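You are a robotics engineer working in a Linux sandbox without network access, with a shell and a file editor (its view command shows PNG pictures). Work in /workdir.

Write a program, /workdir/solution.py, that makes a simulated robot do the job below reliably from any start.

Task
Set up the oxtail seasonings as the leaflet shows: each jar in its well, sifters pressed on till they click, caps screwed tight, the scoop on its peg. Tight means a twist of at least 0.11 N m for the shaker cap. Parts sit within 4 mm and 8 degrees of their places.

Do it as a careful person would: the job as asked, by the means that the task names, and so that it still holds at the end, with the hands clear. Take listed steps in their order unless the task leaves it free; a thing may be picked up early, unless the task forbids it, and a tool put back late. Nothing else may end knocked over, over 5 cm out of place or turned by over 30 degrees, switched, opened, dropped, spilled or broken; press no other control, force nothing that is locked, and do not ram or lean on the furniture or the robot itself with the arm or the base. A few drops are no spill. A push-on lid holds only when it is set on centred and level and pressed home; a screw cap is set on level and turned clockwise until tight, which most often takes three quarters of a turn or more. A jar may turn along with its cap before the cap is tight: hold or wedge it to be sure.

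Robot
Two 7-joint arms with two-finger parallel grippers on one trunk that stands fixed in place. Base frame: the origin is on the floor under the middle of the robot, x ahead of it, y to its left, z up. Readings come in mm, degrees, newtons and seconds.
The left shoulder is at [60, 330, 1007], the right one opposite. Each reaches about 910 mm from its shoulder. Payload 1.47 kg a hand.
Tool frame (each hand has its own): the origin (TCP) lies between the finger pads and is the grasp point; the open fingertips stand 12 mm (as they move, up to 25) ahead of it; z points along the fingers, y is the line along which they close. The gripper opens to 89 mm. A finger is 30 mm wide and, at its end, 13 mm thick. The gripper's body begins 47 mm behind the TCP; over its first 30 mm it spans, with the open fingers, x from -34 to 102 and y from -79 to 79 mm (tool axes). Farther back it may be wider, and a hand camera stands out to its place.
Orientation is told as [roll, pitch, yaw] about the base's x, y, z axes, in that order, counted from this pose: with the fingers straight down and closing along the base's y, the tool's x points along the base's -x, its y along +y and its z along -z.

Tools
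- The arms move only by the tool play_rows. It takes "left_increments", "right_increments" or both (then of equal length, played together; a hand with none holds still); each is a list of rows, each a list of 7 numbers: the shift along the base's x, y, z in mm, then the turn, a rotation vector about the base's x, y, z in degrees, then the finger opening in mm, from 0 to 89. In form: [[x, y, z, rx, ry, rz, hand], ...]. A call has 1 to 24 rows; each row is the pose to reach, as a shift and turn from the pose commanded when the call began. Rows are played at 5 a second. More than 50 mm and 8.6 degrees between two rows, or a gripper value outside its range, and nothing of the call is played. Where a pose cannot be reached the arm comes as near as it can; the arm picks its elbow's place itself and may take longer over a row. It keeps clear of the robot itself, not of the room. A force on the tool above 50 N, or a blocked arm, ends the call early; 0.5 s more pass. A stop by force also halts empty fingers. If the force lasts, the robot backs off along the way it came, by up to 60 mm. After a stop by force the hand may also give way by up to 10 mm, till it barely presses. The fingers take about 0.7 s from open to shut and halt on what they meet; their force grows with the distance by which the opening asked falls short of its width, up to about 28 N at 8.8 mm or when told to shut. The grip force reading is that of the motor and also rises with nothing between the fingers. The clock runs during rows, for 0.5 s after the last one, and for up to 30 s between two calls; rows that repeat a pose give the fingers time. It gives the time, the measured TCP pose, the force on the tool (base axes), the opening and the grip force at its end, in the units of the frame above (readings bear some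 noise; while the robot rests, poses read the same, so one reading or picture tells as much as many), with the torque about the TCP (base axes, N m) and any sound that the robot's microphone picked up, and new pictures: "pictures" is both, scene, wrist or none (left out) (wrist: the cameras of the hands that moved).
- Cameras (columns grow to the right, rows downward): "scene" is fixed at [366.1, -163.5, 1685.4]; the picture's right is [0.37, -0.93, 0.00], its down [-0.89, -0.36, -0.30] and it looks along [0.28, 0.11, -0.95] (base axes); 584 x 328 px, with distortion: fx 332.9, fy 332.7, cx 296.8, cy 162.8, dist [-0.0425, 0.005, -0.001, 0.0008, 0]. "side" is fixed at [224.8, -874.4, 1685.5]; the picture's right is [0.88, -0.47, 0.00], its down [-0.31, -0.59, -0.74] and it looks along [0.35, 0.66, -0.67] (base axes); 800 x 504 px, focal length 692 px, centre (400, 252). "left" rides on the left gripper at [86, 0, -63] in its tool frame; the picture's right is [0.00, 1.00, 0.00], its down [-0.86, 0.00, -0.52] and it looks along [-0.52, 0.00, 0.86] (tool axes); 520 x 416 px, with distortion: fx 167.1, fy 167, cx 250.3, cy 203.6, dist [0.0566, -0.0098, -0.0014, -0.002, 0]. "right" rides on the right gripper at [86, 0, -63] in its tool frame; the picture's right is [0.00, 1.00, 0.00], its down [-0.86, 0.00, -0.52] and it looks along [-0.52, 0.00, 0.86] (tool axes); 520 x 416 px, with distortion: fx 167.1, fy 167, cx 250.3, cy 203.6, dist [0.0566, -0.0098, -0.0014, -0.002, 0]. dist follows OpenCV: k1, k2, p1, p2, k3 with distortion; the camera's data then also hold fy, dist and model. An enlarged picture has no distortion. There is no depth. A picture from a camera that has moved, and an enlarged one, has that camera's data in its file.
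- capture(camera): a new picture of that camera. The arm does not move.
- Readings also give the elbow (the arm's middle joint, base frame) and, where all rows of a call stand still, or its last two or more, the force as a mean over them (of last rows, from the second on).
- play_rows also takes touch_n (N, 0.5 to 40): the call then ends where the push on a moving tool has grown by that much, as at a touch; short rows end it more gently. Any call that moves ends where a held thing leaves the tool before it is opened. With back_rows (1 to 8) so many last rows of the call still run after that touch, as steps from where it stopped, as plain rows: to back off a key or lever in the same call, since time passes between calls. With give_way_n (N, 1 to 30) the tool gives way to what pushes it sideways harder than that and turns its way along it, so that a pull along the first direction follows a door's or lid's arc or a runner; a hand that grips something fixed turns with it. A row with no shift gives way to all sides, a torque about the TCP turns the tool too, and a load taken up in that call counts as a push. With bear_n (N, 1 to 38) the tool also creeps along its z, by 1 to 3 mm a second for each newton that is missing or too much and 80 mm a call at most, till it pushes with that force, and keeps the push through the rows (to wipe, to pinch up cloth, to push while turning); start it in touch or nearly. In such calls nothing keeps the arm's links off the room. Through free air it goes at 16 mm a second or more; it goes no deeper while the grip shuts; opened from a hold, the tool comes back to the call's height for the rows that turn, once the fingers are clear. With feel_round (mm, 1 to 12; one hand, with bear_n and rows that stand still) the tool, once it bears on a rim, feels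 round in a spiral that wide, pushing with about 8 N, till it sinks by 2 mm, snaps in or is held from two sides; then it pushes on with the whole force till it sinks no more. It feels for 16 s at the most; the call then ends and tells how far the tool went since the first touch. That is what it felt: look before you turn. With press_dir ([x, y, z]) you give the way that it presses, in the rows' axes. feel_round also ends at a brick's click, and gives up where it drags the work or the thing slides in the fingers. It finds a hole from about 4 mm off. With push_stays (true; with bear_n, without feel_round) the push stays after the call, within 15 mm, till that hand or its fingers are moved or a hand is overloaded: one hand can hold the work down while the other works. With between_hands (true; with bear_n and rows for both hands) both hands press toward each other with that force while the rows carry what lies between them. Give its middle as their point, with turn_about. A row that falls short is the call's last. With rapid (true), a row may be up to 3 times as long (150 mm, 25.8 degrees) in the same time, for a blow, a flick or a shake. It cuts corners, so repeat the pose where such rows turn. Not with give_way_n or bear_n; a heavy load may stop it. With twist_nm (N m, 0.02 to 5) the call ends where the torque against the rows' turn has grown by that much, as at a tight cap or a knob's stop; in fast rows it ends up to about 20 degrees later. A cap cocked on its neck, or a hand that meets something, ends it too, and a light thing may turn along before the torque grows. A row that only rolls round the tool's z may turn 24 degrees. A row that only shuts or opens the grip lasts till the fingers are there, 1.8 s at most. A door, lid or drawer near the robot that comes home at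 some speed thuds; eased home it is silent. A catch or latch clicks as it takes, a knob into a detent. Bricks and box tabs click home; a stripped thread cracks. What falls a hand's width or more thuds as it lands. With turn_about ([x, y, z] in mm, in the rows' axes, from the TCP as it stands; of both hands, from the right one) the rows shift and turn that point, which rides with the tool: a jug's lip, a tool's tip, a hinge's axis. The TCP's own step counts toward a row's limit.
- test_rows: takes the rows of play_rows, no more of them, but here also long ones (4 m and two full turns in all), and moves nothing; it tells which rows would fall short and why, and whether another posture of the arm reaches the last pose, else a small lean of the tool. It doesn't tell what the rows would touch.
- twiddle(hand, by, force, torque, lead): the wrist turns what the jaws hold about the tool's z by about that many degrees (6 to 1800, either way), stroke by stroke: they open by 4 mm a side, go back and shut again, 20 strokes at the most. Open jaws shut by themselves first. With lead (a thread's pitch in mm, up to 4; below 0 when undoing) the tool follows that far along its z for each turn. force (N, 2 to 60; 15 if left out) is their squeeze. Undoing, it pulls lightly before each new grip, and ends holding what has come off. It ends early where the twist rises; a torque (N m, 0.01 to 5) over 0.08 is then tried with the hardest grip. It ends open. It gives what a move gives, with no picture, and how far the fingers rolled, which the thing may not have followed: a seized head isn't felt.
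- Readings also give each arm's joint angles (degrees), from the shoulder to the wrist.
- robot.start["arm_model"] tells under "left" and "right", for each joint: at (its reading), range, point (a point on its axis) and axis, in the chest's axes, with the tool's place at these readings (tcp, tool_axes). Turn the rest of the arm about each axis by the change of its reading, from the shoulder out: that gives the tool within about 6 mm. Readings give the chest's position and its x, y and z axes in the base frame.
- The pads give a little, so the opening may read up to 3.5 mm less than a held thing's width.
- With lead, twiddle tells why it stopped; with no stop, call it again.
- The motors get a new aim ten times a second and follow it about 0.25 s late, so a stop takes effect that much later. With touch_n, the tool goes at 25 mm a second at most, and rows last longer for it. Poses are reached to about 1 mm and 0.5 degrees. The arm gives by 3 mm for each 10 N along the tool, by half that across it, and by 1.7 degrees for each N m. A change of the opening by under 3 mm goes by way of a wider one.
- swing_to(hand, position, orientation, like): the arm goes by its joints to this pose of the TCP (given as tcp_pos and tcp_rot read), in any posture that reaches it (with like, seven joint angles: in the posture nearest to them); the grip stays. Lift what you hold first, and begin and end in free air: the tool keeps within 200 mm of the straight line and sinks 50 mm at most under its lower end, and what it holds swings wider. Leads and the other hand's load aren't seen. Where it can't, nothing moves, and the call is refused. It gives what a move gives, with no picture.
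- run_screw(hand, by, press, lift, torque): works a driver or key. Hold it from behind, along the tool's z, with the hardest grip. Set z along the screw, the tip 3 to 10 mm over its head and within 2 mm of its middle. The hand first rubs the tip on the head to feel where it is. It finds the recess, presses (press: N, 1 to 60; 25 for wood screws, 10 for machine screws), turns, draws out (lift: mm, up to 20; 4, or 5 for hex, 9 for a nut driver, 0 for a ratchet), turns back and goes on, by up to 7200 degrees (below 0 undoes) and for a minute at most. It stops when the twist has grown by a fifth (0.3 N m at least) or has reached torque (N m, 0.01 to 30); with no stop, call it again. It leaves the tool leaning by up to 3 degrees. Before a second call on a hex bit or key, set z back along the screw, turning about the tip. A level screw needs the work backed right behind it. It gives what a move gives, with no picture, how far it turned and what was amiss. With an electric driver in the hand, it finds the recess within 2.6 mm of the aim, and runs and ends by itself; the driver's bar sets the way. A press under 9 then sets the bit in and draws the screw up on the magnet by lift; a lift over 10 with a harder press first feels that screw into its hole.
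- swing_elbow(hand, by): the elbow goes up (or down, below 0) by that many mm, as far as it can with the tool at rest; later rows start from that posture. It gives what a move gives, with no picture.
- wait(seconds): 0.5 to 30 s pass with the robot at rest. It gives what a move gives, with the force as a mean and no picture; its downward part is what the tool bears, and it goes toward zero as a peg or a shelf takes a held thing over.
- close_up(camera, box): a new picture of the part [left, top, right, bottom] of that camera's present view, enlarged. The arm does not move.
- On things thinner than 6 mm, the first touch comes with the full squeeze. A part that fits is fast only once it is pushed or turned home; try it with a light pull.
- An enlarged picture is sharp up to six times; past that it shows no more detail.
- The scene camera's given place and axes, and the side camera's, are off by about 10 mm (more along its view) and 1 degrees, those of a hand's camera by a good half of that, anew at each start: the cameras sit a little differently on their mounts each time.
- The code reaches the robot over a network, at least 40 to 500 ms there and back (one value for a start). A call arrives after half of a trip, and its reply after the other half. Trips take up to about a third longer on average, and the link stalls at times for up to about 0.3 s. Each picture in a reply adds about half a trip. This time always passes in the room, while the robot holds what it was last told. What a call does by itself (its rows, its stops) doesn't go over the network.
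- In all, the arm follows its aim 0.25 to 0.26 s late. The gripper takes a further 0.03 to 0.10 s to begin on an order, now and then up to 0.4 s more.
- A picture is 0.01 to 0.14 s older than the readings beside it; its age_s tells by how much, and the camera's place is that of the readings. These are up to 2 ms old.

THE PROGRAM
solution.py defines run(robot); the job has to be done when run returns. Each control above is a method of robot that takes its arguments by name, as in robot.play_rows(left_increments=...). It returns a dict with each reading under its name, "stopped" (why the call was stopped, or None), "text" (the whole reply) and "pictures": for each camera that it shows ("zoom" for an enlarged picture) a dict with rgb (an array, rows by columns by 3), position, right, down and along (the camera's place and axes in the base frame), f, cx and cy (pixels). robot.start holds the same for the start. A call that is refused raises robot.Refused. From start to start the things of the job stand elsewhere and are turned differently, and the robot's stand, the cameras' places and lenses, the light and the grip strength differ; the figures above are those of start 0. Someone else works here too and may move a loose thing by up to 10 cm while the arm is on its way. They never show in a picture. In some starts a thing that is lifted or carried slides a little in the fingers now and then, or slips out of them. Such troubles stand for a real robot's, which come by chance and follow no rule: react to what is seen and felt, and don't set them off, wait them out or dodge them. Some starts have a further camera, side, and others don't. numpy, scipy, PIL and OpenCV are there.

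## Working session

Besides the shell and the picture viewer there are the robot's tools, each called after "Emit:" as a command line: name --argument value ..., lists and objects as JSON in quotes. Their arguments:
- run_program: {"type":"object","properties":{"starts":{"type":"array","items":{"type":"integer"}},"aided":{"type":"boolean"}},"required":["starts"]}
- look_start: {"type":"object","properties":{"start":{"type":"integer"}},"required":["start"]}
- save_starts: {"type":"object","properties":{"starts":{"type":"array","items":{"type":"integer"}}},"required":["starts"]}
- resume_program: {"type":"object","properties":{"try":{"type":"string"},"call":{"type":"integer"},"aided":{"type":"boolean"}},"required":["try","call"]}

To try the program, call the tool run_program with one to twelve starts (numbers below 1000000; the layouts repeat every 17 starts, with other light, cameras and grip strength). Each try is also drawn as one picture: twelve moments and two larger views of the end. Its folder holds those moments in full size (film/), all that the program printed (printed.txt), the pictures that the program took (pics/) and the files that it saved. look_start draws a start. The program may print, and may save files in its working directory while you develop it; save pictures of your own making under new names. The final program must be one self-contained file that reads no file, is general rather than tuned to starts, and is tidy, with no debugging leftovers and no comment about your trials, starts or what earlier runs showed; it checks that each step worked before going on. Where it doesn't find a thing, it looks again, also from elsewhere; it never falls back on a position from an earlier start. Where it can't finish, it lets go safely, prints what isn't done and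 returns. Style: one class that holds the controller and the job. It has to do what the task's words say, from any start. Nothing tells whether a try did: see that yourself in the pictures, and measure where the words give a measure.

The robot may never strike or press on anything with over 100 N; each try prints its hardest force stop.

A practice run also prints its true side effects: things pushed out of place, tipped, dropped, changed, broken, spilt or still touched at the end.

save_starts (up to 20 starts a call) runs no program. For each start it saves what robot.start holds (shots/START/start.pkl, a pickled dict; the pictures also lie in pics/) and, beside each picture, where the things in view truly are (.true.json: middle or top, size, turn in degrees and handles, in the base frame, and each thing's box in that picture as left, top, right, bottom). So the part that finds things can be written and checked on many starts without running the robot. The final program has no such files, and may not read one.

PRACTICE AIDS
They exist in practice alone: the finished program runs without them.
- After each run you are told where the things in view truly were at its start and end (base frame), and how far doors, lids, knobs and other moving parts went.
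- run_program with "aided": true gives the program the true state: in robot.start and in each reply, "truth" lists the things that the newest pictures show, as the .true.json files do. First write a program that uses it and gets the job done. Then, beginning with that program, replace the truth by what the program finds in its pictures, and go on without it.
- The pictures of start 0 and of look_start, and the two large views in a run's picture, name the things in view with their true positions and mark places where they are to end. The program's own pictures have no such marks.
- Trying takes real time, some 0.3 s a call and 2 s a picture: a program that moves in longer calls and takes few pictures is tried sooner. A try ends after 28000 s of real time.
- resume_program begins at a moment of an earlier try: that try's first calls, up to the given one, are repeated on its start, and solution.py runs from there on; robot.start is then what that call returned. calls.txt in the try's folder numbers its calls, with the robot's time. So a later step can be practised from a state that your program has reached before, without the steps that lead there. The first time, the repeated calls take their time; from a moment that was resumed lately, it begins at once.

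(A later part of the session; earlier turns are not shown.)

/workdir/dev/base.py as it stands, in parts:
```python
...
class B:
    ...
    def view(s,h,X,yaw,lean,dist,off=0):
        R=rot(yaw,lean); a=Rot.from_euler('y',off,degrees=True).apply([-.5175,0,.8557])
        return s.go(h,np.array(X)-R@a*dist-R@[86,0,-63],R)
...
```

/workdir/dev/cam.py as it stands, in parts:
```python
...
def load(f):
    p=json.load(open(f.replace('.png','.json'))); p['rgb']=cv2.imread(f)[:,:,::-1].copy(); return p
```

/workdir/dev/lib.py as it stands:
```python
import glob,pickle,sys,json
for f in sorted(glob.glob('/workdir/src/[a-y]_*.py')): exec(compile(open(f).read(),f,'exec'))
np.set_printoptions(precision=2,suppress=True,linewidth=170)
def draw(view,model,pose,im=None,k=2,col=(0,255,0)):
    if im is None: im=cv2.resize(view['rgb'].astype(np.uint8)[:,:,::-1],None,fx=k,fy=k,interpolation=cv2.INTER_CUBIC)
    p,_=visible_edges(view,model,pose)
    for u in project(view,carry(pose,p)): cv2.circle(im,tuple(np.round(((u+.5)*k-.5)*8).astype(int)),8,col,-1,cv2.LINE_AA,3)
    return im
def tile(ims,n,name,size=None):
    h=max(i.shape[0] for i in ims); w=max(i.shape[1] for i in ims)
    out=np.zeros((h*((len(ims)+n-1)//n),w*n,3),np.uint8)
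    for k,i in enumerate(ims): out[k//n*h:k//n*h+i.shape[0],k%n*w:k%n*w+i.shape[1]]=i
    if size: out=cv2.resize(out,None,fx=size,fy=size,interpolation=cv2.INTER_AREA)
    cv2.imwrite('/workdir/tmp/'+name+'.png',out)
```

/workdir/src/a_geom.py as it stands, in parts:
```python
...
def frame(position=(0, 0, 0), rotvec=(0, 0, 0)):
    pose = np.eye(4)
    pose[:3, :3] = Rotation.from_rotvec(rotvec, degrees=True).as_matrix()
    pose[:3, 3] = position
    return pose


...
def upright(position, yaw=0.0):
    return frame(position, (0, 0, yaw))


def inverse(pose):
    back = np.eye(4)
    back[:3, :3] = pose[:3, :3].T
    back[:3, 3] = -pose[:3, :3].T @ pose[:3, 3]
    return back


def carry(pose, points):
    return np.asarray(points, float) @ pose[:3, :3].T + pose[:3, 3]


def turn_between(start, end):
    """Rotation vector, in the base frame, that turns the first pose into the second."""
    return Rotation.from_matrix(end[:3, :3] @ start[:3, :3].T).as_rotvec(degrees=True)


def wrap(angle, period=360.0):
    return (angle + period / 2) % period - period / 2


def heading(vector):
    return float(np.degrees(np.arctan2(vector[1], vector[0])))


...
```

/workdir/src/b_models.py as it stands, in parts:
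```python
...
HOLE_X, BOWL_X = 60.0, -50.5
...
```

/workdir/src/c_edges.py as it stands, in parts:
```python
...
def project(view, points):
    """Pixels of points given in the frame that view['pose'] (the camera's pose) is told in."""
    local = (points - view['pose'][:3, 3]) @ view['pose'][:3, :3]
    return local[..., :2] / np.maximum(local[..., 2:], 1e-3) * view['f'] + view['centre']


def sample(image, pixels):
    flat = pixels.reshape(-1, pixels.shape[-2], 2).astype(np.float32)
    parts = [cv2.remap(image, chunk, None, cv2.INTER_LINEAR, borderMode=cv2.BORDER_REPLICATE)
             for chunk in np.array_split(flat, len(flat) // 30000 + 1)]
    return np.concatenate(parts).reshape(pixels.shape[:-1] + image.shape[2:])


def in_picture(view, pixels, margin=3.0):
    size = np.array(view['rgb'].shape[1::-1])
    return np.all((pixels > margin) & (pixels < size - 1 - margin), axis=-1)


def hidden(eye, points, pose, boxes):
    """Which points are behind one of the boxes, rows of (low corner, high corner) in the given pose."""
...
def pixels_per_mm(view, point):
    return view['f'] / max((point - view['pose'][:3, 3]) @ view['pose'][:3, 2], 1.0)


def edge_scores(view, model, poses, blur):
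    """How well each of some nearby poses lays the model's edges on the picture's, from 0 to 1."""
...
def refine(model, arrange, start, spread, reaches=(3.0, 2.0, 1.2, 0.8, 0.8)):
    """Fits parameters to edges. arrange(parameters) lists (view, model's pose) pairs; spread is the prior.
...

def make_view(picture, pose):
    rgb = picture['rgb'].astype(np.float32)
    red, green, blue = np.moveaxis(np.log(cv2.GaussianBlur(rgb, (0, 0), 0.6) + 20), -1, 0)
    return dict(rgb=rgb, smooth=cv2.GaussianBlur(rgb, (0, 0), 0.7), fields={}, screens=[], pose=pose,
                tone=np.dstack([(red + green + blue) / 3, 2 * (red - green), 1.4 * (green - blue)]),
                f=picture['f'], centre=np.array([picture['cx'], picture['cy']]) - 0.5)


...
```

View /workdir/tmp/m0.png

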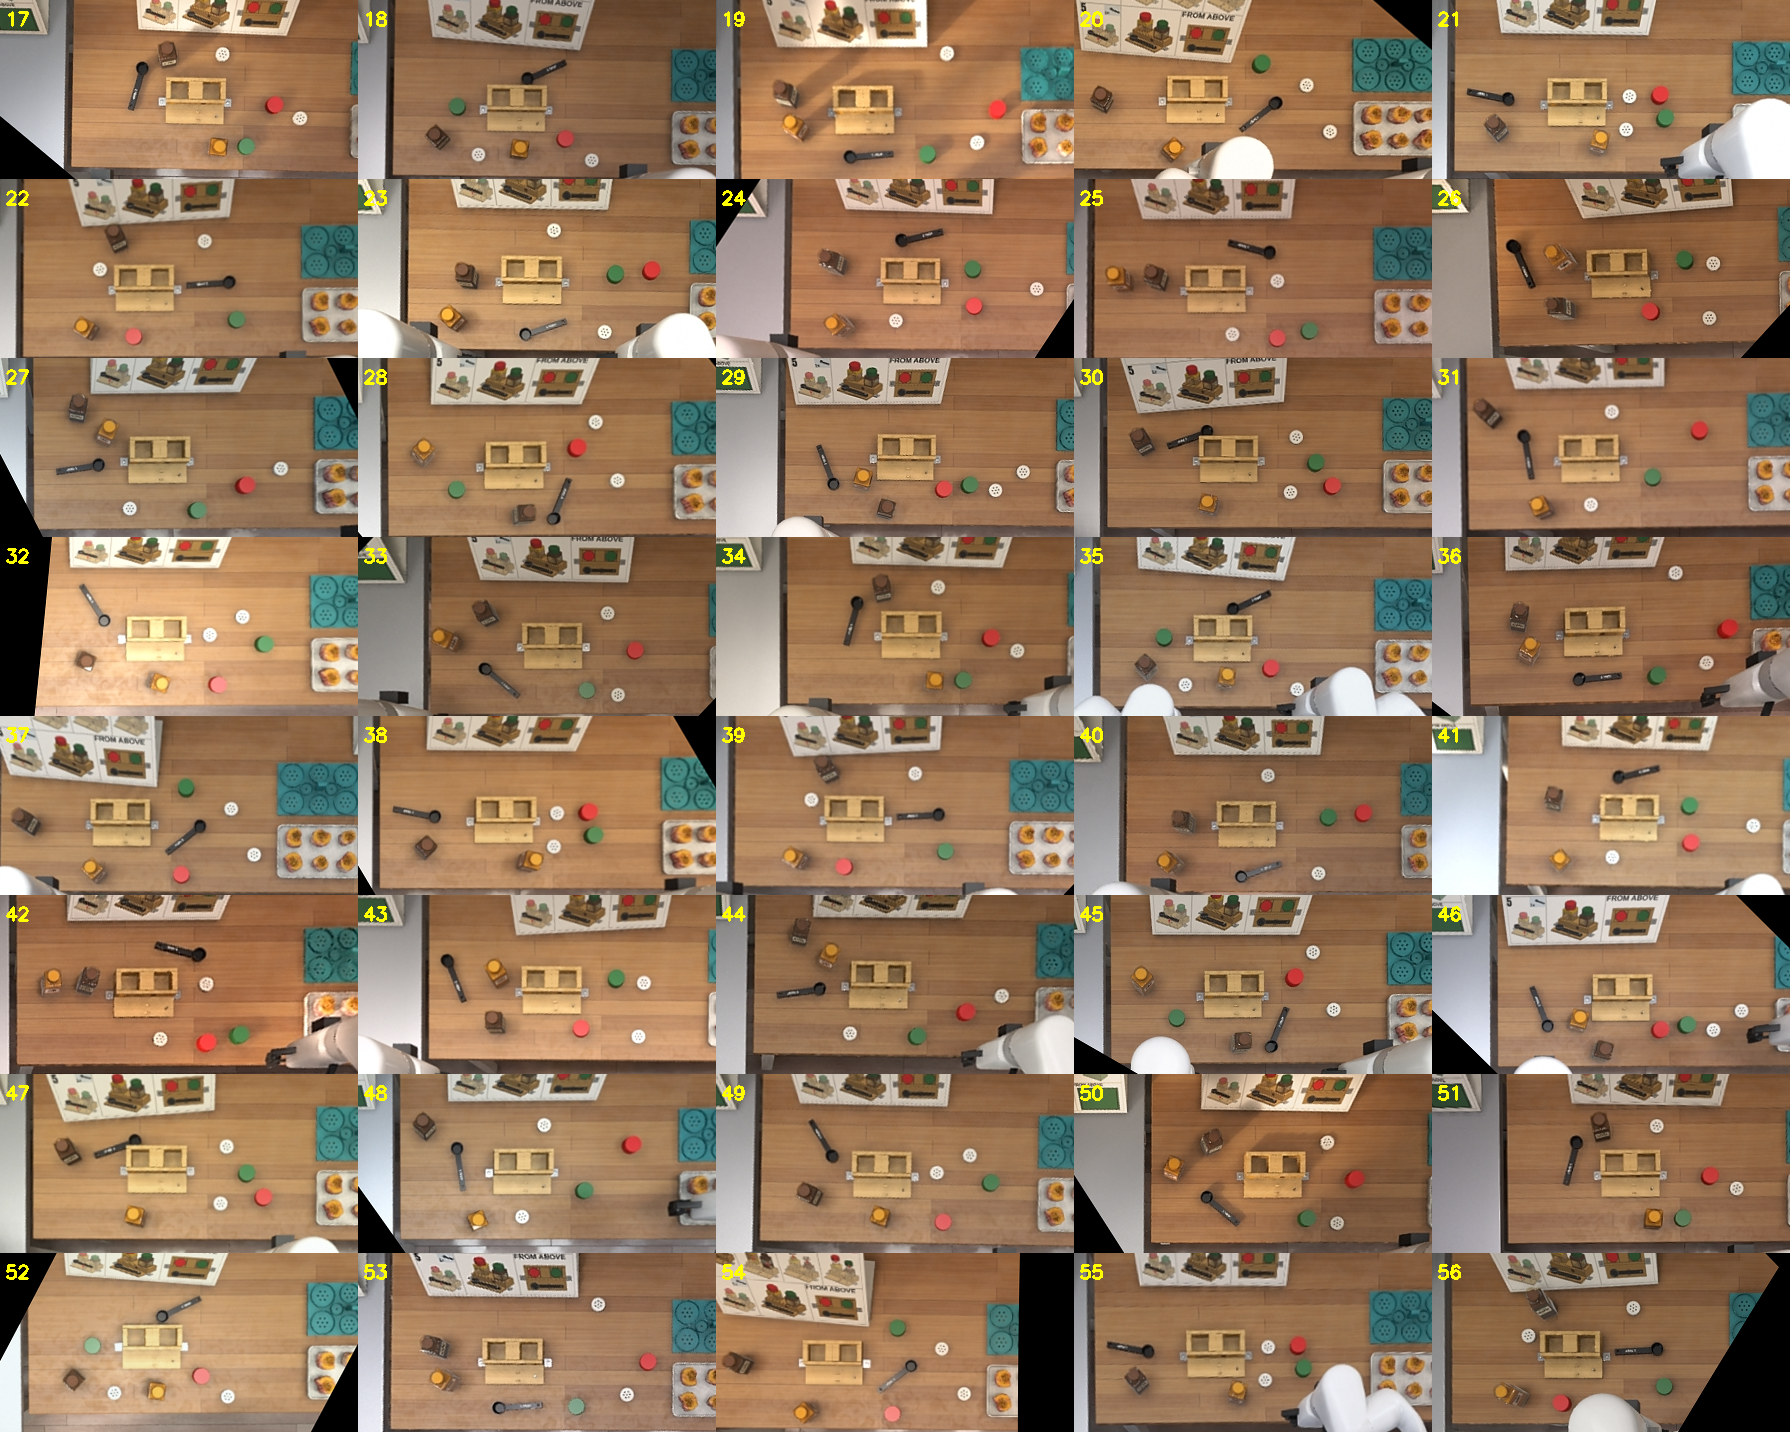

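```bash
cd /workdir; python3 - <<'E'
s=open('src/c_edges.py').read()
s=s[:s.index('def make_view')]+'''def tones(rgb):
    """Log brightness, log red over green and log green over blue."""
    red, green, blue = np.moveaxis(np.log(rgb + 20), -1, 0)
    return np.stack([(red + green + blue) / 3, red - green, green - blue], -1)


def camera_pose(picture):
    pose = frame(picture['position'])
    axes = np.column_stack([picture['right'], picture['down'], picture['along']])
    pose[:3, :3] = Rotation.from_matrix(axes).as_matrix()
    return pose


def lens_matrix(picture):
    return np.array([[picture['f'], 0, picture['cx'] - 0.5],
                     [0, picture.get('fy', picture['f']), picture['cy'] - 0.5], [0, 0, 1]])


def make_view(picture, pose, screens=()):
    """A picture without distortion, ready for fitting. Screens are (pose, boxes) that stand in its way."""
    rgb, lens = picture['rgb'].astype(np.float32), lens_matrix(picture)
    if picture.get('dist') is not None:
        maps = cv2.initUndistortRectifyMap(lens, np.array(picture['dist'], float), None, lens, rgb.shape[1::-1],
                                           cv2.CV_32FC1)
        rgb = cv2.remap(rgb, *maps, cv2.INTER_LINEAR, borderMode=cv2.BORDER_REPLICATE)
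    smooth = cv2.GaussianBlur(rgb, (0, 0), 0.7)
    return dict(rgb=rgb, smooth=smooth, tone=tones(smooth) * np.float32([1, 2, 1.4]), fields={},
                screens=list(screens), pose=pose, f=lens.diagonal()[:2], centre=lens[:2, 2])
'''
s=s.replace("return view['f'] / max(","return view['f'][0] / max(")
s+='''

def search(view, model, seeds, offsets, blur, keep=3):
    """The best few of the seed poses, each shifted by whichever of the offsets suits it, and unlike one another."""
    found = []
    for seed in seeds:
        poses = np.repeat(seed[None], len(offsets), 0)
        poses[:, :3, 3] += offsets
        scores = edge_scores(view, model, poses, blur)
        for _ in range(keep):
            best = scores.argmax()
            found.append((scores[best], poses[best]))
            scores = np.where(np.linalg.norm(offsets - offsets[best], axis=1) < 3 * blur, 0, scores)
    kept = []
    for _, pose in sorted(found, key=lambda item: -item[0]):
        if len(kept) < keep and all(np.linalg.norm(pose[:3, 3] - other[:3, 3]) > 3 * blur
                                    or np.linalg.norm(turn_between(pose, other)) > 12 for other in kept):
            kept.append(pose)
    return kept


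def grid(step, *halves):
    """Offsets along x, y and z, centred on zero."""
    return np.array(list(itertools.product(*[np.arange(-(half // step), half // step + 0.5) * step
                                             for half in halves])))


def polish(view, model, poses, spread, reaches=(3.0, 2.0, 1.2, 0.8, 0.8)):
    """Refines each pose within spread (shifts and turns in its own axes); gives the best and its share of edges."""
    results = []
    for pose in poses:
        values, (share,) = refine(model, lambda v: [(view, pose @ frame(v[:3], v[3:]))], np.zeros(6), spread, reaches)
        results.append((pose @ frame(values[:3], values[3:]), share))
    return max(results, key=lambda result: result[1])
'''
open('src/c_edges.py','w').write(s)
E
cat > src/d_detect.py <<'E'


# ---------------------------------------------------------------- spotting things on the table by their colour

CELL = 3.0
MAP_X, MAP_Y = np.arange(450.0, 1000.0, CELL), np.arange(-570.0, 570.0, CELL)


def disc(low, high):
    return lambda x, y: (np.hypot(x, y) >= low) & (np.hypot(x, y) < high)


def near_scoop(low, high):
    def mask(x, y):
        gap = np.minimum(np.hypot(x - np.clip(x, -35, 62), y) - 7.5, np.hypot(x - BOWL_X, y) - 18)
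        return (gap >= low) & (gap < high)
    return mask


def rack_top(x, y):
    return (np.abs(y) < 72) & (x > -52) & (x < -20) | (np.abs(y) < 12) & (x > 5) & (x < 52)


def near_rack(x, y):
    gap = np.maximum(np.abs(x) - 61, np.abs(y) - 82)
    return (gap > 14) & (gap < 30)


# For each look: its model, the mix of tones in which it stands out from the wood, the height at which to
# look for it, its inside, its surroundings and the turns to try.
LOOKS = {
    'rack': ('rack', (0.3, -1, 1), 20, rack_top, near_rack, range(-40, 41, 8)),
    'curry': ('jar', (0, 0, 1), 75, disc(0, 14), disc(45, 60), [0]),
    'allspice': ('jar', (-1, 0.5, 0.5), 65, disc(0, 15), disc(45, 60), [0]),
    'sifter': ('sifter', (0.7, -1, -1), 8, disc(0, 15), disc(25, 36), [0]),
    'red': ('cap', (0, 1, -0.7), 20, disc(0, 17), disc(31, 42), [0]),
    'green': ('cap', (0, -1, 0.5), 20, disc(0, 17), disc(31, 42), [0]),
    'scoop': ('scoop', (-0.8, -1, -1), 11, near_scoop(-20, -3), near_scoop(8, 17), range(0, 360, 8)),
}


def table_map(view, height):
    """The picture's tones on a level plane, less those of the wood, and where the camera sees that plane."""
    points = np.stack(np.meshgrid(MAP_X, MAP_Y, [height], indexing='ij'), -1)[:, :, 0]
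    pixels = project(view, points)
    seen = in_picture(view, pixels, 1.0)
    for place, boxes in view['screens']:
        seen &= ~hidden(view['pose'][:3, 3], points, place, boxes)
    tone = tones(sample(view['rgb'], pixels))
    woody = (seen & (tone[..., 1] > 0.1) & (tone[..., 2] > 0.1)
             & (np.abs(points[..., 0] - 690) < 170) & (np.abs(points[..., 1]) < 350))
    wood = np.median(tone[woody], axis=0) if woody.any() else np.zeros(3)
    return np.where(seen[..., None], tone - wood, 0).astype(np.float32), seen


def stands_out(feature, inside, outside, yaw, half=120.0):
    """At each cell, by how much the feature within one shape exceeds that within the other."""
    x, y = np.meshgrid(*[np.arange(-half, half + 1, CELL)] * 2, indexing='ij')
    cos, sin = np.cos(np.radians(yaw)), np.sin(np.radians(yaw))
    total = 0
    for sign, shape in ((1, inside), (-1, outside)):
        kernel = shape(x * cos + y * sin, y * cos - x * sin).astype(np.float32)
        mean, square = (cv2.filter2D(power, -1, kernel / kernel.sum()) for power in (feature, feature ** 2))
        total = total + sign * mean - 0.5 * np.sqrt(np.maximum(square - mean ** 2, 0))
    return total


def spot(view, look, table, barred, count=4):
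    """Likely poses of a thing, the best first. barred(points) tells where it cannot be."""
    _, mix, height, inside, outside, yaws = LOOKS[look]
    tone, seen = table_map(view, table + height)
    scores = np.array([stands_out(tone @ np.float32(mix), inside, outside, yaw) for yaw in yaws])
    points = np.stack(np.meshgrid(MAP_X, MAP_Y, [table + height], indexing='ij'), -1)[:, :, 0]
    best = np.where(seen & ~barred(points), scores.max(0), 0)
    poses = []
    while len(poses) < count and best.max() > 0.05:
        i, j = np.unravel_index(best.argmax(), best.shape)
        poses.append((upright((MAP_X[i], MAP_Y[j], table), yaws[scores[:, i, j].argmax()]), best[i, j]))
        best[np.linalg.norm(points - points[i, j], axis=-1) < 36] = 0
    return poses


def find_leaflet(view, table):
    """Pose of the middle of the leaflet's foot, x pointing behind it; None if no such white board shows."""
    tone, _ = table_map(view, table)
    white = np.clip(tone @ np.float32((0.3, -1, -1)), 0, 0.5) * (tone[..., 1] > -0.6)
    yaws = np.arange(-24, 25, 1.5)
    scores = np.array([stands_out(white, lambda x, y: (np.abs(y) < 210) & (x > 0) & (x < 13),
                                  lambda x, y: (np.abs(y) < 210) & (x < 0) & (x > -13), yaw, 222.0) for yaw in yaws])
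    scores[:, MAP_X < 760] = 0
    turn, i, j = np.unravel_index(scores.argmax(), scores.shape)
    return upright((MAP_X[i], MAP_Y[j], table), yaws[turn]) if scores.max() > 0.1 else None
E
cat > dev/ev_spot.py <<'E'
exec(open('/workdir/dev/lib.py').read())
NAME={'curry':'square curry jar','allspice':'square allspice jar','sifter':'sifter','red':'shaker cap','green':'shaker cap','scoop':'measuring scoop'}
def truth(s):
    seen={}
    for f in glob.glob(f'shots/{s%17}/pics/*.true.json'):
        for t in json.load(open(f))['things']: seen[(t['name'],tuple(t['centre']))]=t
    return list(seen.values())
if __name__=='__main__':
  st={k:[] for k in LOOKS}
  for s in range(57):
    p=pickle.load(open(f'shots/{s}/start.pkl','rb'))['pictures']['scene']; v=make_view(p,camera_pose(p)); T=truth(s)
    lf=find_leaflet(v,740.)
    c=spot(v,'rack',740.,lambda P:P[...,0]>800); rk=c[0][0]
    def barred(P):
        a=carry(inverse(rk),P); b=carry(inverse(lf),P)
        return (abs(a[...,0])<70)&(abs(a[...,1])<108)|(b[...,0]>0)&(abs(b[...,1])<240)
    out=f'{s} leaf {lf[:2,3]} {heading(lf[:3,0]):.0f} rack {rk[:2,3]} {heading(rk[:3,0]):.0f} {c[0][1]:.2f}/{c[1][1] if len(c)>1 else 0:.2f}'; bad=''
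    for k in NAME:
        c=spot(v,k,740.,barred)
        ok=[any(t['name']==NAME[k] and np.hypot(*(P[:2,3]-t['centre'][:2]))<48 and (k!='scoop' or abs(wrap(heading(P[:3,0])-t['yaw']))<15) for t in T) for P,_ in c]
        n=2 if k=='sifter' else 1
        if sum(ok[:n])<n: bad+=f' {k}:'+str([(o,P[:2,3].tolist(),round(float(q),2)) for o,(P,q) in zip(ok,c)])
        else: st[k].append((c[n-1][1],c[n][1] if len(c)>n else 0))
    if bad or s%17 in(0,13): print(out,bad)
  for k in NAME: a=np.array(st[k]); print(k,len(a),'min true',a[:,0].min(),'max false',a[:,1].max())
E
time python3 dev/ev_spot.py
```

```text
0 leaf [891. -99.] -2 rack [ 786. -564.] 0 0.45/0.21  allspice:[(False, [582.0, 114.0], 0.78), (False, [765.0, 84.0], 0.68), (False, [549.0, 255.0], 0.59), (False, [702.0, 216.0], 0.54)]
1 leaf [885.  81.] -6 rack [ 786. -456.] 0 0.27/0.20  allspice:[(False, [552.0, 330.0], 0.82), (False, [573.0, -561.0], 0.61), (False, [639.0, -489.0], 0.56), (False, [639.0, -570.0], 0.53)]
2 leaf [885.  84.] 0 rack [ 798. -483.] 0 0.25/0.18  curry:[(False, [582.0, -567.0], 0.57), (True, [642.0, 234.0], 0.54), (False, [651.0, -492.0], 0.47), (False, [591.0, -417.0], 0.42)] allspice:[(False, [588.0, -570.0], 0.78), (False, [654.0, -498.0], 0.61), (False, [582.0, -498.0], 0.54), (False, [585.0, -423.0], 0.51)] scoop:[(False, [750.0, 408.0], 0.45), (False, [786.0, 408.0], 0.45), (False, [696.0, 408.0], 0.44), (False, [591.0, 411.0], 0.44)]
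3 leaf [810. 261.] -4 rack [ 783. -441.] 0 0.28/0.27  allspice:[(False, [516.0, 345.0], 0.99), (True, [678.0, 393.0], 0.51), (False, [567.0, -336.0], 0.5), (False, [666.0, -78.0], 0.5)]
4 leaf [909. 129.] -2 rack [ 795. -456.] 0 0.29/0.28  allspice:[(False, [510.0, -327.0], 0.82), (False, [519.0, 459.0], 0.56), (False, [648.0, -420.0], 0.55), (False, [705.0, 309.0], 0.52)]
5 leaf [891.  54.] 4 rack [ 456. -129.] -24 0.16/0.16  allspice:[(False, [567.0, 231.0], 0.54), (False, [702.0, -153.0], 0.45), (True, [816.0, 150.0], 0.44), (False, [480.0, 372.0], 0.3)]
6 leaf [897.   6.] 0 rack [ 789. -513.] 0 0.27/0.20  allspice:[(False, [573.0, -474.0], 0.51), (False, [999.0, 459.0], 0.49), (False, [642.0, -549.0], 0.48), (False, [642.0, -474.0], 0.48)] scoop:[(False, [600.0, 366.0], 0.37), (False, [654.0, 366.0], 0.36), (True, [552.0, -24.0], 0.36), (False, [537.0, 363.0], 0.35)]
7 leaf [885. -63.] -3 rack [ 771. -564.] 0 0.39/0.19  allspice:[(False, [507.0, 255.0], 0.71), (False, [783.0, -27.0], 0.53), (True, [729.0, 150.0], 0.39), (False, [450.0, 165.0], 0.36)]
8 leaf [912. 129.] 0 rack [ 798. -456.] 0 0.23/0.23  curry:[(False, [585.0, -489.0], 0.5), (False, [654.0, -417.0], 0.48), (True, [723.0, 390.0], 0.47), (False, [585.0, -417.0], 0.46)] allspice:[(False, [588.0, -423.0], 0.63), (False, [591.0, -495.0], 0.58), (False, [660.0, -423.0], 0.57), (False, [798.0, -15.0], 0.49)]
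9 leaf [ 852. -156.] 3 rack [ 777. -570.] 0 0.47/0.23  allspice:[(False, [450.0, -351.0], 0.69), (False, [870.0, 567.0], 0.57), (False, [564.0, -507.0], 0.51), (False, [633.0, -513.0], 0.49)]
10 leaf [894.   6.] 0 rack [ 798. -495.] 0 0.27/0.19  allspice:[(False, [651.0, -519.0], 0.59), (False, [579.0, -441.0], 0.54), (False, [450.0, -90.0], 0.53), (False, [579.0, -516.0], 0.5)]
11 leaf [855.  81.] 0 rack [ 798. -438.] 40 0.34/0.25  allspice:[(False, [450.0, 504.0], 0.66), (False, [999.0, 513.0], 0.47), (False, [867.0, 519.0], 0.43), (True, [546.0, 39.0], 0.39)] scoop:[(False, [450.0, 558.0], 0.62), (True, [582.0, -66.0], 0.44), (False, [690.0, 417.0], 0.29), (False, [609.0, 417.0], 0.29)]
12 leaf [852.  57.] 3 rack [693. -63.] 16 0.15/0.08  curry:[(False, [591.0, -534.0], 0.48), (True, [624.0, 63.0], 0.48), (False, [573.0, 552.0], 0.22), (False, [882.0, 552.0], 0.16)] allspice:[(False, [870.0, 567.0], 0.63), (False, [750.0, -534.0], 0.57), (False, [597.0, -570.0], 0.5), (False, [450.0, 129.0], 0.47)]
13 leaf [825.  93.] 4 rack [ 771. -465.] 0 0.29/0.24  curry:[(False, [561.0, -561.0], 0.51), (True, [546.0, 96.0], 0.49), (False, [627.0, -489.0], 0.42), (False, [567.0, -417.0], 0.41)] allspice:[(False, [567.0, -570.0], 0.74), (False, [564.0, -420.0], 0.57), (False, [633.0, -495.0], 0.54), (False, [738.0, 93.0], 0.5)]
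14 leaf [900.  57.] 0 rack [ 786. -456.] 0 0.29/0.22  allspice:[(False, [549.0, 342.0], 0.76), (False, [576.0, -558.0], 0.61), (False, [747.0, 231.0], 0.6), (False, [642.0, -486.0], 0.54)]
15 leaf [894.  90.] 0 rack [ 795. -468.] 0 0.25/0.20  allspice:[(False, [462.0, -243.0], 0.76), (False, [516.0, -330.0], 0.58), (False, [591.0, -552.0], 0.55), (False, [654.0, -483.0], 0.54)]
16 leaf [885. -57.] -2 rack [ 798. -567.] 40 0.31/0.18  allspice:[(False, [888.0, 567.0], 0.7), (False, [579.0, -258.0], 0.59), (False, [687.0, -546.0], 0.49), (False, [594.0, 567.0], 0.48)]
17 leaf [897. -93.] -3 rack [ 786. -564.] 0 0.50/0.22  allspice:[(False, [900.0, 567.0], 0.65), (False, [777.0, 99.0], 0.52), (False, [573.0, -510.0], 0.47), (False, [891.0, 417.0], 0.45)]
18 leaf [864.  78.] -4 rack [ 765. -453.] 0 0.28/0.24  allspice:[(False, [555.0, -408.0], 0.55), (False, [492.0, -225.0], 0.55), (False, [624.0, -483.0], 0.52), (False, [747.0, 30.0], 0.51)]
19 leaf [858. 117.] 0 rack [ 774. -429.] 0 0.38/0.29  allspice:[(False, [627.0, -468.0], 0.6), (False, [627.0, -396.0], 0.57), (False, [558.0, -393.0], 0.56), (False, [564.0, -540.0], 0.55)]
20 leaf [828. 273.] -4 rack [ 792. -423.] 0 0.29/0.29  allspice:[(False, [510.0, -399.0], 1.01), (False, [681.0, -51.0], 0.57), (False, [489.0, 288.0], 0.56), (False, [936.0, 507.0], 0.49)] red:[(False, [582.0, -315.0], 0.15), (False, [591.0, -462.0], 0.11), (False, [705.0, -354.0], 0.1), (False, [702.0, -426.0], 0.09)]
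21 leaf [894.  96.] 0 rack [ 789. -417.] 0 0.29/0.22  allspice:[(False, [462.0, -282.0], 0.89), (False, [885.0, 567.0], 0.54), (False, [687.0, 282.0], 0.52), (False, [684.0, -117.0], 0.51)]
22 leaf [867.  69.] 3 rack [ 774. -423.] 0 0.27/0.23  allspice:[(False, [630.0, -456.0], 0.56), (False, [567.0, -528.0], 0.54), (False, [861.0, 567.0], 0.53), (False, [561.0, -381.0], 0.49)]
23 leaf [906.   6.] 0 rack [ 789. -504.] 0 0.29/0.20  allspice:[(False, [567.0, -537.0], 0.77), (False, [576.0, -462.0], 0.63), (False, [582.0, 210.0], 0.54), (True, [687.0, 180.0], 0.52)]
24 leaf [900. -63.] -2 rack [ 792. -561.] 0 0.35/0.23  allspice:[(False, [522.0, 261.0], 0.86), (False, [795.0, -30.0], 0.53), (False, [465.0, 159.0], 0.41), (True, [738.0, 153.0], 0.36)]
25 leaf [879. 102.] 0 rack [ 771. -417.] 0 0.27/0.23  allspice:[(False, [855.0, 567.0], 0.6), (False, [759.0, -45.0], 0.58), (False, [627.0, -450.0], 0.55), (False, [561.0, -522.0], 0.52)]
26 leaf [ 897. -123.] 4 rack [714. -18.] 8 0.19/0.07  curry:[(False, [666.0, -513.0], 0.41), (True, [753.0, 135.0], 0.38), (False, [591.0, 567.0], 0.24), (False, [891.0, 438.0], 0.17)] allspice:[(False, [510.0, 546.0], 1.0), (False, [777.0, 246.0], 0.71), (False, [450.0, 387.0], 0.61), (False, [999.0, 438.0], 0.58)]
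27 leaf [888.  39.] 0 rack [ 789. -456.] -8 0.40/0.28  allspice:[(False, [495.0, -447.0], 0.86), (False, [609.0, -144.0], 0.47), (False, [579.0, -405.0], 0.45), (False, [651.0, -483.0], 0.45)]
28 leaf [855.  84.] 0 rack [ 783. -456.] 0 0.28/0.23  curry:[(False, [567.0, -558.0], 0.5), (True, [711.0, 318.0], 0.47), (False, [633.0, -480.0], 0.44), (False, [639.0, -405.0], 0.43)] allspice:[(False, [570.0, -570.0], 0.7), (False, [705.0, -81.0], 0.53), (False, [567.0, -411.0], 0.52), (False, [636.0, -489.0], 0.5)]
29 leaf [858.  75.] 0 rack [ 789. -549.] 0 0.29/0.21  allspice:[(False, [891.0, 567.0], 0.77), (False, [603.0, 567.0], 0.49), (False, [537.0, 303.0], 0.48), (False, [450.0, 132.0], 0.47)]
30 leaf [849. 117.] 4 rack [ 792. -441.] 0 0.26/0.21  allspice:[(False, [648.0, -474.0], 0.55), (False, [585.0, -540.0], 0.54), (False, [582.0, -399.0], 0.52), (False, [759.0, 123.0], 0.5)]
31 leaf [906.  66.] 0 rack [ 798. -462.] 0 0.21/0.16  curry:[(False, [585.0, -570.0], 0.6), (True, [558.0, 186.0], 0.54), (False, [657.0, -492.0], 0.47), (False, [660.0, -420.0], 0.44)] allspice:[(False, [597.0, -570.0], 0.73), (False, [660.0, -498.0], 0.58), (False, [747.0, 231.0], 0.57), (False, [591.0, -423.0], 0.54)]
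32 leaf [897.  93.] 0 rack [ 798. -462.] 0 0.44/0.20  curry:[(False, [591.0, -393.0], 0.42), (False, [654.0, -465.0], 0.41), (False, [660.0, -390.0], 0.41), (True, [582.0, 69.0], 0.33)]
33 leaf [864. -54.] 0 rack [ 774. -561.] 0 0.43/0.21  allspice:[(False, [531.0, 351.0], 1.06), (False, [531.0, 387.0], 0.53), (False, [633.0, -522.0], 0.44), (False, [861.0, 420.0], 0.41)]
34 leaf [906. -99.] -2 rack [ 798. -561.] 0 0.41/0.18  allspice:[(False, [897.0, 567.0], 0.79), (False, [564.0, -411.0], 0.65), (False, [588.0, -516.0], 0.64), (False, [600.0, 567.0], 0.51)]
35 leaf [882. 114.] -4 rack [ 786. -420.] 0 0.27/0.25  allspice:[(False, [762.0, 57.0], 0.55), (False, [579.0, -375.0], 0.55), (False, [645.0, -450.0], 0.48), (False, [582.0, -516.0], 0.45)] sifter:[(True, [570.0, 189.0], 0.67), (False, [633.0, -570.0], 0.58), (True, [558.0, -123.0], 0.49), (False, [678.0, -432.0], 0.46)]
36 leaf [900.  84.] 2 rack [708.  54.] 0 0.18/0.06  curry:[(False, [672.0, -417.0], 0.53), (True, [654.0, 228.0], 0.49), (False, [678.0, -486.0], 0.31), (False, [885.0, 513.0], 0.15)] allspice:[(False, [618.0, -366.0], 0.73), (False, [693.0, -285.0], 0.67), (False, [492.0, -408.0], 0.56), (False, [510.0, -240.0], 0.52)]
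37 leaf [807. 273.] -4 rack [ 774. -414.] 0 0.29/0.28  allspice:[(False, [630.0, -387.0], 0.56), (False, [564.0, -456.0], 0.56), (False, [561.0, -387.0], 0.52), (False, [660.0, -60.0], 0.52)]
38 leaf [888.  90.] 0 rack [ 786. -426.] 0 0.44/0.28  allspice:[(False, [504.0, -342.0], 0.99), (False, [879.0, 567.0], 0.74), (False, [450.0, -216.0], 0.6), (False, [642.0, -456.0], 0.51)]
39 leaf [885.  78.] 3 rack [ 783. -459.] 0 0.29/0.27  allspice:[(False, [495.0, 414.0], 0.87), (False, [759.0, -570.0], 0.67), (False, [642.0, -429.0], 0.51), (False, [576.0, -498.0], 0.49)]
40 leaf [879.  15.] 0 rack [ 771. -510.] 0 0.28/0.22  allspice:[(False, [633.0, -525.0], 0.56), (False, [561.0, -525.0], 0.49), (False, [564.0, -453.0], 0.45), (False, [999.0, 465.0], 0.45)]
41 leaf [897. -72.] -2 rack [ 786. -561.] 0 0.43/0.19  allspice:[(False, [486.0, -480.0], 0.54), (False, [894.0, 405.0], 0.5), (False, [573.0, -516.0], 0.49), (False, [642.0, -519.0], 0.47)]
42 leaf [918.  87.] 0 rack [ 798. -429.] 0 0.23/0.20  curry:[(False, [654.0, -375.0], 0.54), (False, [654.0, -453.0], 0.52), (True, [726.0, 360.0], 0.43), (False, [888.0, 567.0], 0.25)] allspice:[(False, [600.0, -357.0], 0.89), (False, [795.0, -39.0], 0.64), (False, [894.0, 561.0], 0.62), (False, [480.0, -396.0], 0.39)]
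43 leaf [ 888. -150.] 3 rack [ 798. -564.] 0 0.36/0.14  allspice:[(False, [903.0, 567.0], 0.79), (True, [606.0, 102.0], 0.57), (False, [774.0, 231.0], 0.51), (False, [609.0, 567.0], 0.5)]
44 leaf [924.  12.] 0 rack [720.  45.] 0 0.17/0.07  curry:[(False, [597.0, -570.0], 0.62), (False, [669.0, -420.0], 0.49), (True, [798.0, 189.0], 0.48), (False, [597.0, -492.0], 0.44)] allspice:[(False, [603.0, -570.0], 0.87), (False, [450.0, -303.0], 0.7), (False, [600.0, -501.0], 0.63), (False, [588.0, -279.0], 0.54)]
45 leaf [879.  72.] 0 rack [ 798. -450.] 0 0.29/0.21  allspice:[(False, [543.0, -300.0], 0.79), (False, [585.0, -408.0], 0.59), (False, [720.0, -93.0], 0.53), (False, [657.0, -483.0], 0.51)]
46 leaf [849.  84.] 0 rack [ 774. -489.] 8 0.20/0.19  allspice:[(False, [669.0, -504.0], 0.99), (False, [573.0, -369.0], 0.64), (False, [873.0, 567.0], 0.58), (False, [882.0, 438.0], 0.42)]
47 leaf [870. 108.] 4 rack [705.  69.] 0 0.16/0.15  curry:[(False, [588.0, -570.0], 0.58), (False, [660.0, -489.0], 0.5), (True, [573.0, 117.0], 0.49), (False, [588.0, -420.0], 0.44)] allspice:[(False, [597.0, -570.0], 0.84), (True, [750.0, 291.0], 0.55), (False, [663.0, -498.0], 0.55), (False, [780.0, 117.0], 0.53)]
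48 leaf [912.  39.] 0 rack [ 798. -483.] 0 0.24/0.16  allspice:[(False, [675.0, -495.0], 0.93), (False, [594.0, -351.0], 0.68), (False, [546.0, -534.0], 0.62), (False, [762.0, -228.0], 0.6)]
50 leaf [885. -72.] 0 rack [ 795. -570.] 0 0.45/0.22  allspice:[(False, [507.0, -396.0], 0.79), (False, [882.0, 552.0], 0.56), (False, [582.0, -516.0], 0.53), (False, [450.0, -282.0], 0.53)]
51 leaf [ 903. -105.] 0 rack [ 798. -570.] 0 0.45/0.19  allspice:[(False, [888.0, 567.0], 0.62), (False, [588.0, -528.0], 0.52), (False, [657.0, -531.0], 0.5), (False, [564.0, -102.0], 0.49)]
52 leaf [906. 102.] -4 rack [711.  78.] 0 0.19/0.06  curry:[(False, [684.0, -384.0], 0.45), (True, [600.0, 72.0], 0.45), (False, [621.0, -384.0], 0.35), (False, [912.0, -492.0], 0.08)]
53 leaf [864.  93.] 0 rack [ 777. -459.] 0 0.22/0.19  allspice:[(False, [633.0, -495.0], 0.64), (False, [630.0, -570.0], 0.61), (False, [561.0, -492.0], 0.54), (False, [561.0, -420.0], 0.52)]
54 leaf [798. 279.] -4 rack [ 780. -300.] -40 0.17/0.15  allspice:[(False, [543.0, 225.0], 0.54), (True, [675.0, 414.0], 0.47), (False, [561.0, -291.0], 0.46), (False, [813.0, 483.0], 0.43)]
55 leaf [897. 111.] 0 rack [ 798. -465.] 0 0.28/0.27  curry:[(False, [582.0, -507.0], 0.46), (True, [582.0, 39.0], 0.45), (False, [651.0, -432.0], 0.42), (False, [579.0, -435.0], 0.4)] allspice:[(False, [459.0, -378.0], 1.08), (False, [450.0, -189.0], 0.71), (False, [876.0, 567.0], 0.67), (False, [585.0, -438.0], 0.55)]
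56 leaf [894.  75.] 3 rack [690. 105.] 0 0.17/0.09  allspice:[(False, [498.0, 522.0], 1.21), (False, [498.0, 558.0], 0.54), (False, [702.0, -132.0], 0.47), (False, [549.0, 102.0], 0.43)]
curry 43 min true 0.42767397 max false 0.5047796
allspice 3 min true 0.5208384 max false 0.5247238
sifter 56 min true 0.5458005 max false 0.72905225
red 56 min true 0.38981995 max false 0.27440858
green 57 min true 0.36605293 max false 0.4013794
scoop 54 min true 0.42444825 max false 0.64101744
real	4m15.166s
user	4m13.523s
sys	0m0.472s
```

```bash
cd /workdir && ls . src dev runs && wc -l src/*.py
```

```text
.:
__pycache__
dev
pics
runs
shots
solution.py
src
start0
tmp

dev:
ba0.py
base.py
build.sh
cam.py
dimfit.py
ev_spot.py
exp1.py
fit2.py
fit_rack.py
lib.py
m1.py
mont.py
mont2.py
mont3.py
mont4.py
rect.py

runs:
002_start0
003_start0
004_start0
005_start0
006_start0

src:
a_geom.py
b_models.py
c_edges.py
d_detect.py
e_plan.py
z_job.py
   57 src/a_geom.py
   90 src/b_models.py
  193 src/c_edges.py
   92 src/d_detect.py
   79 src/e_plan.py
   46 src/z_job.py
  557 total
```

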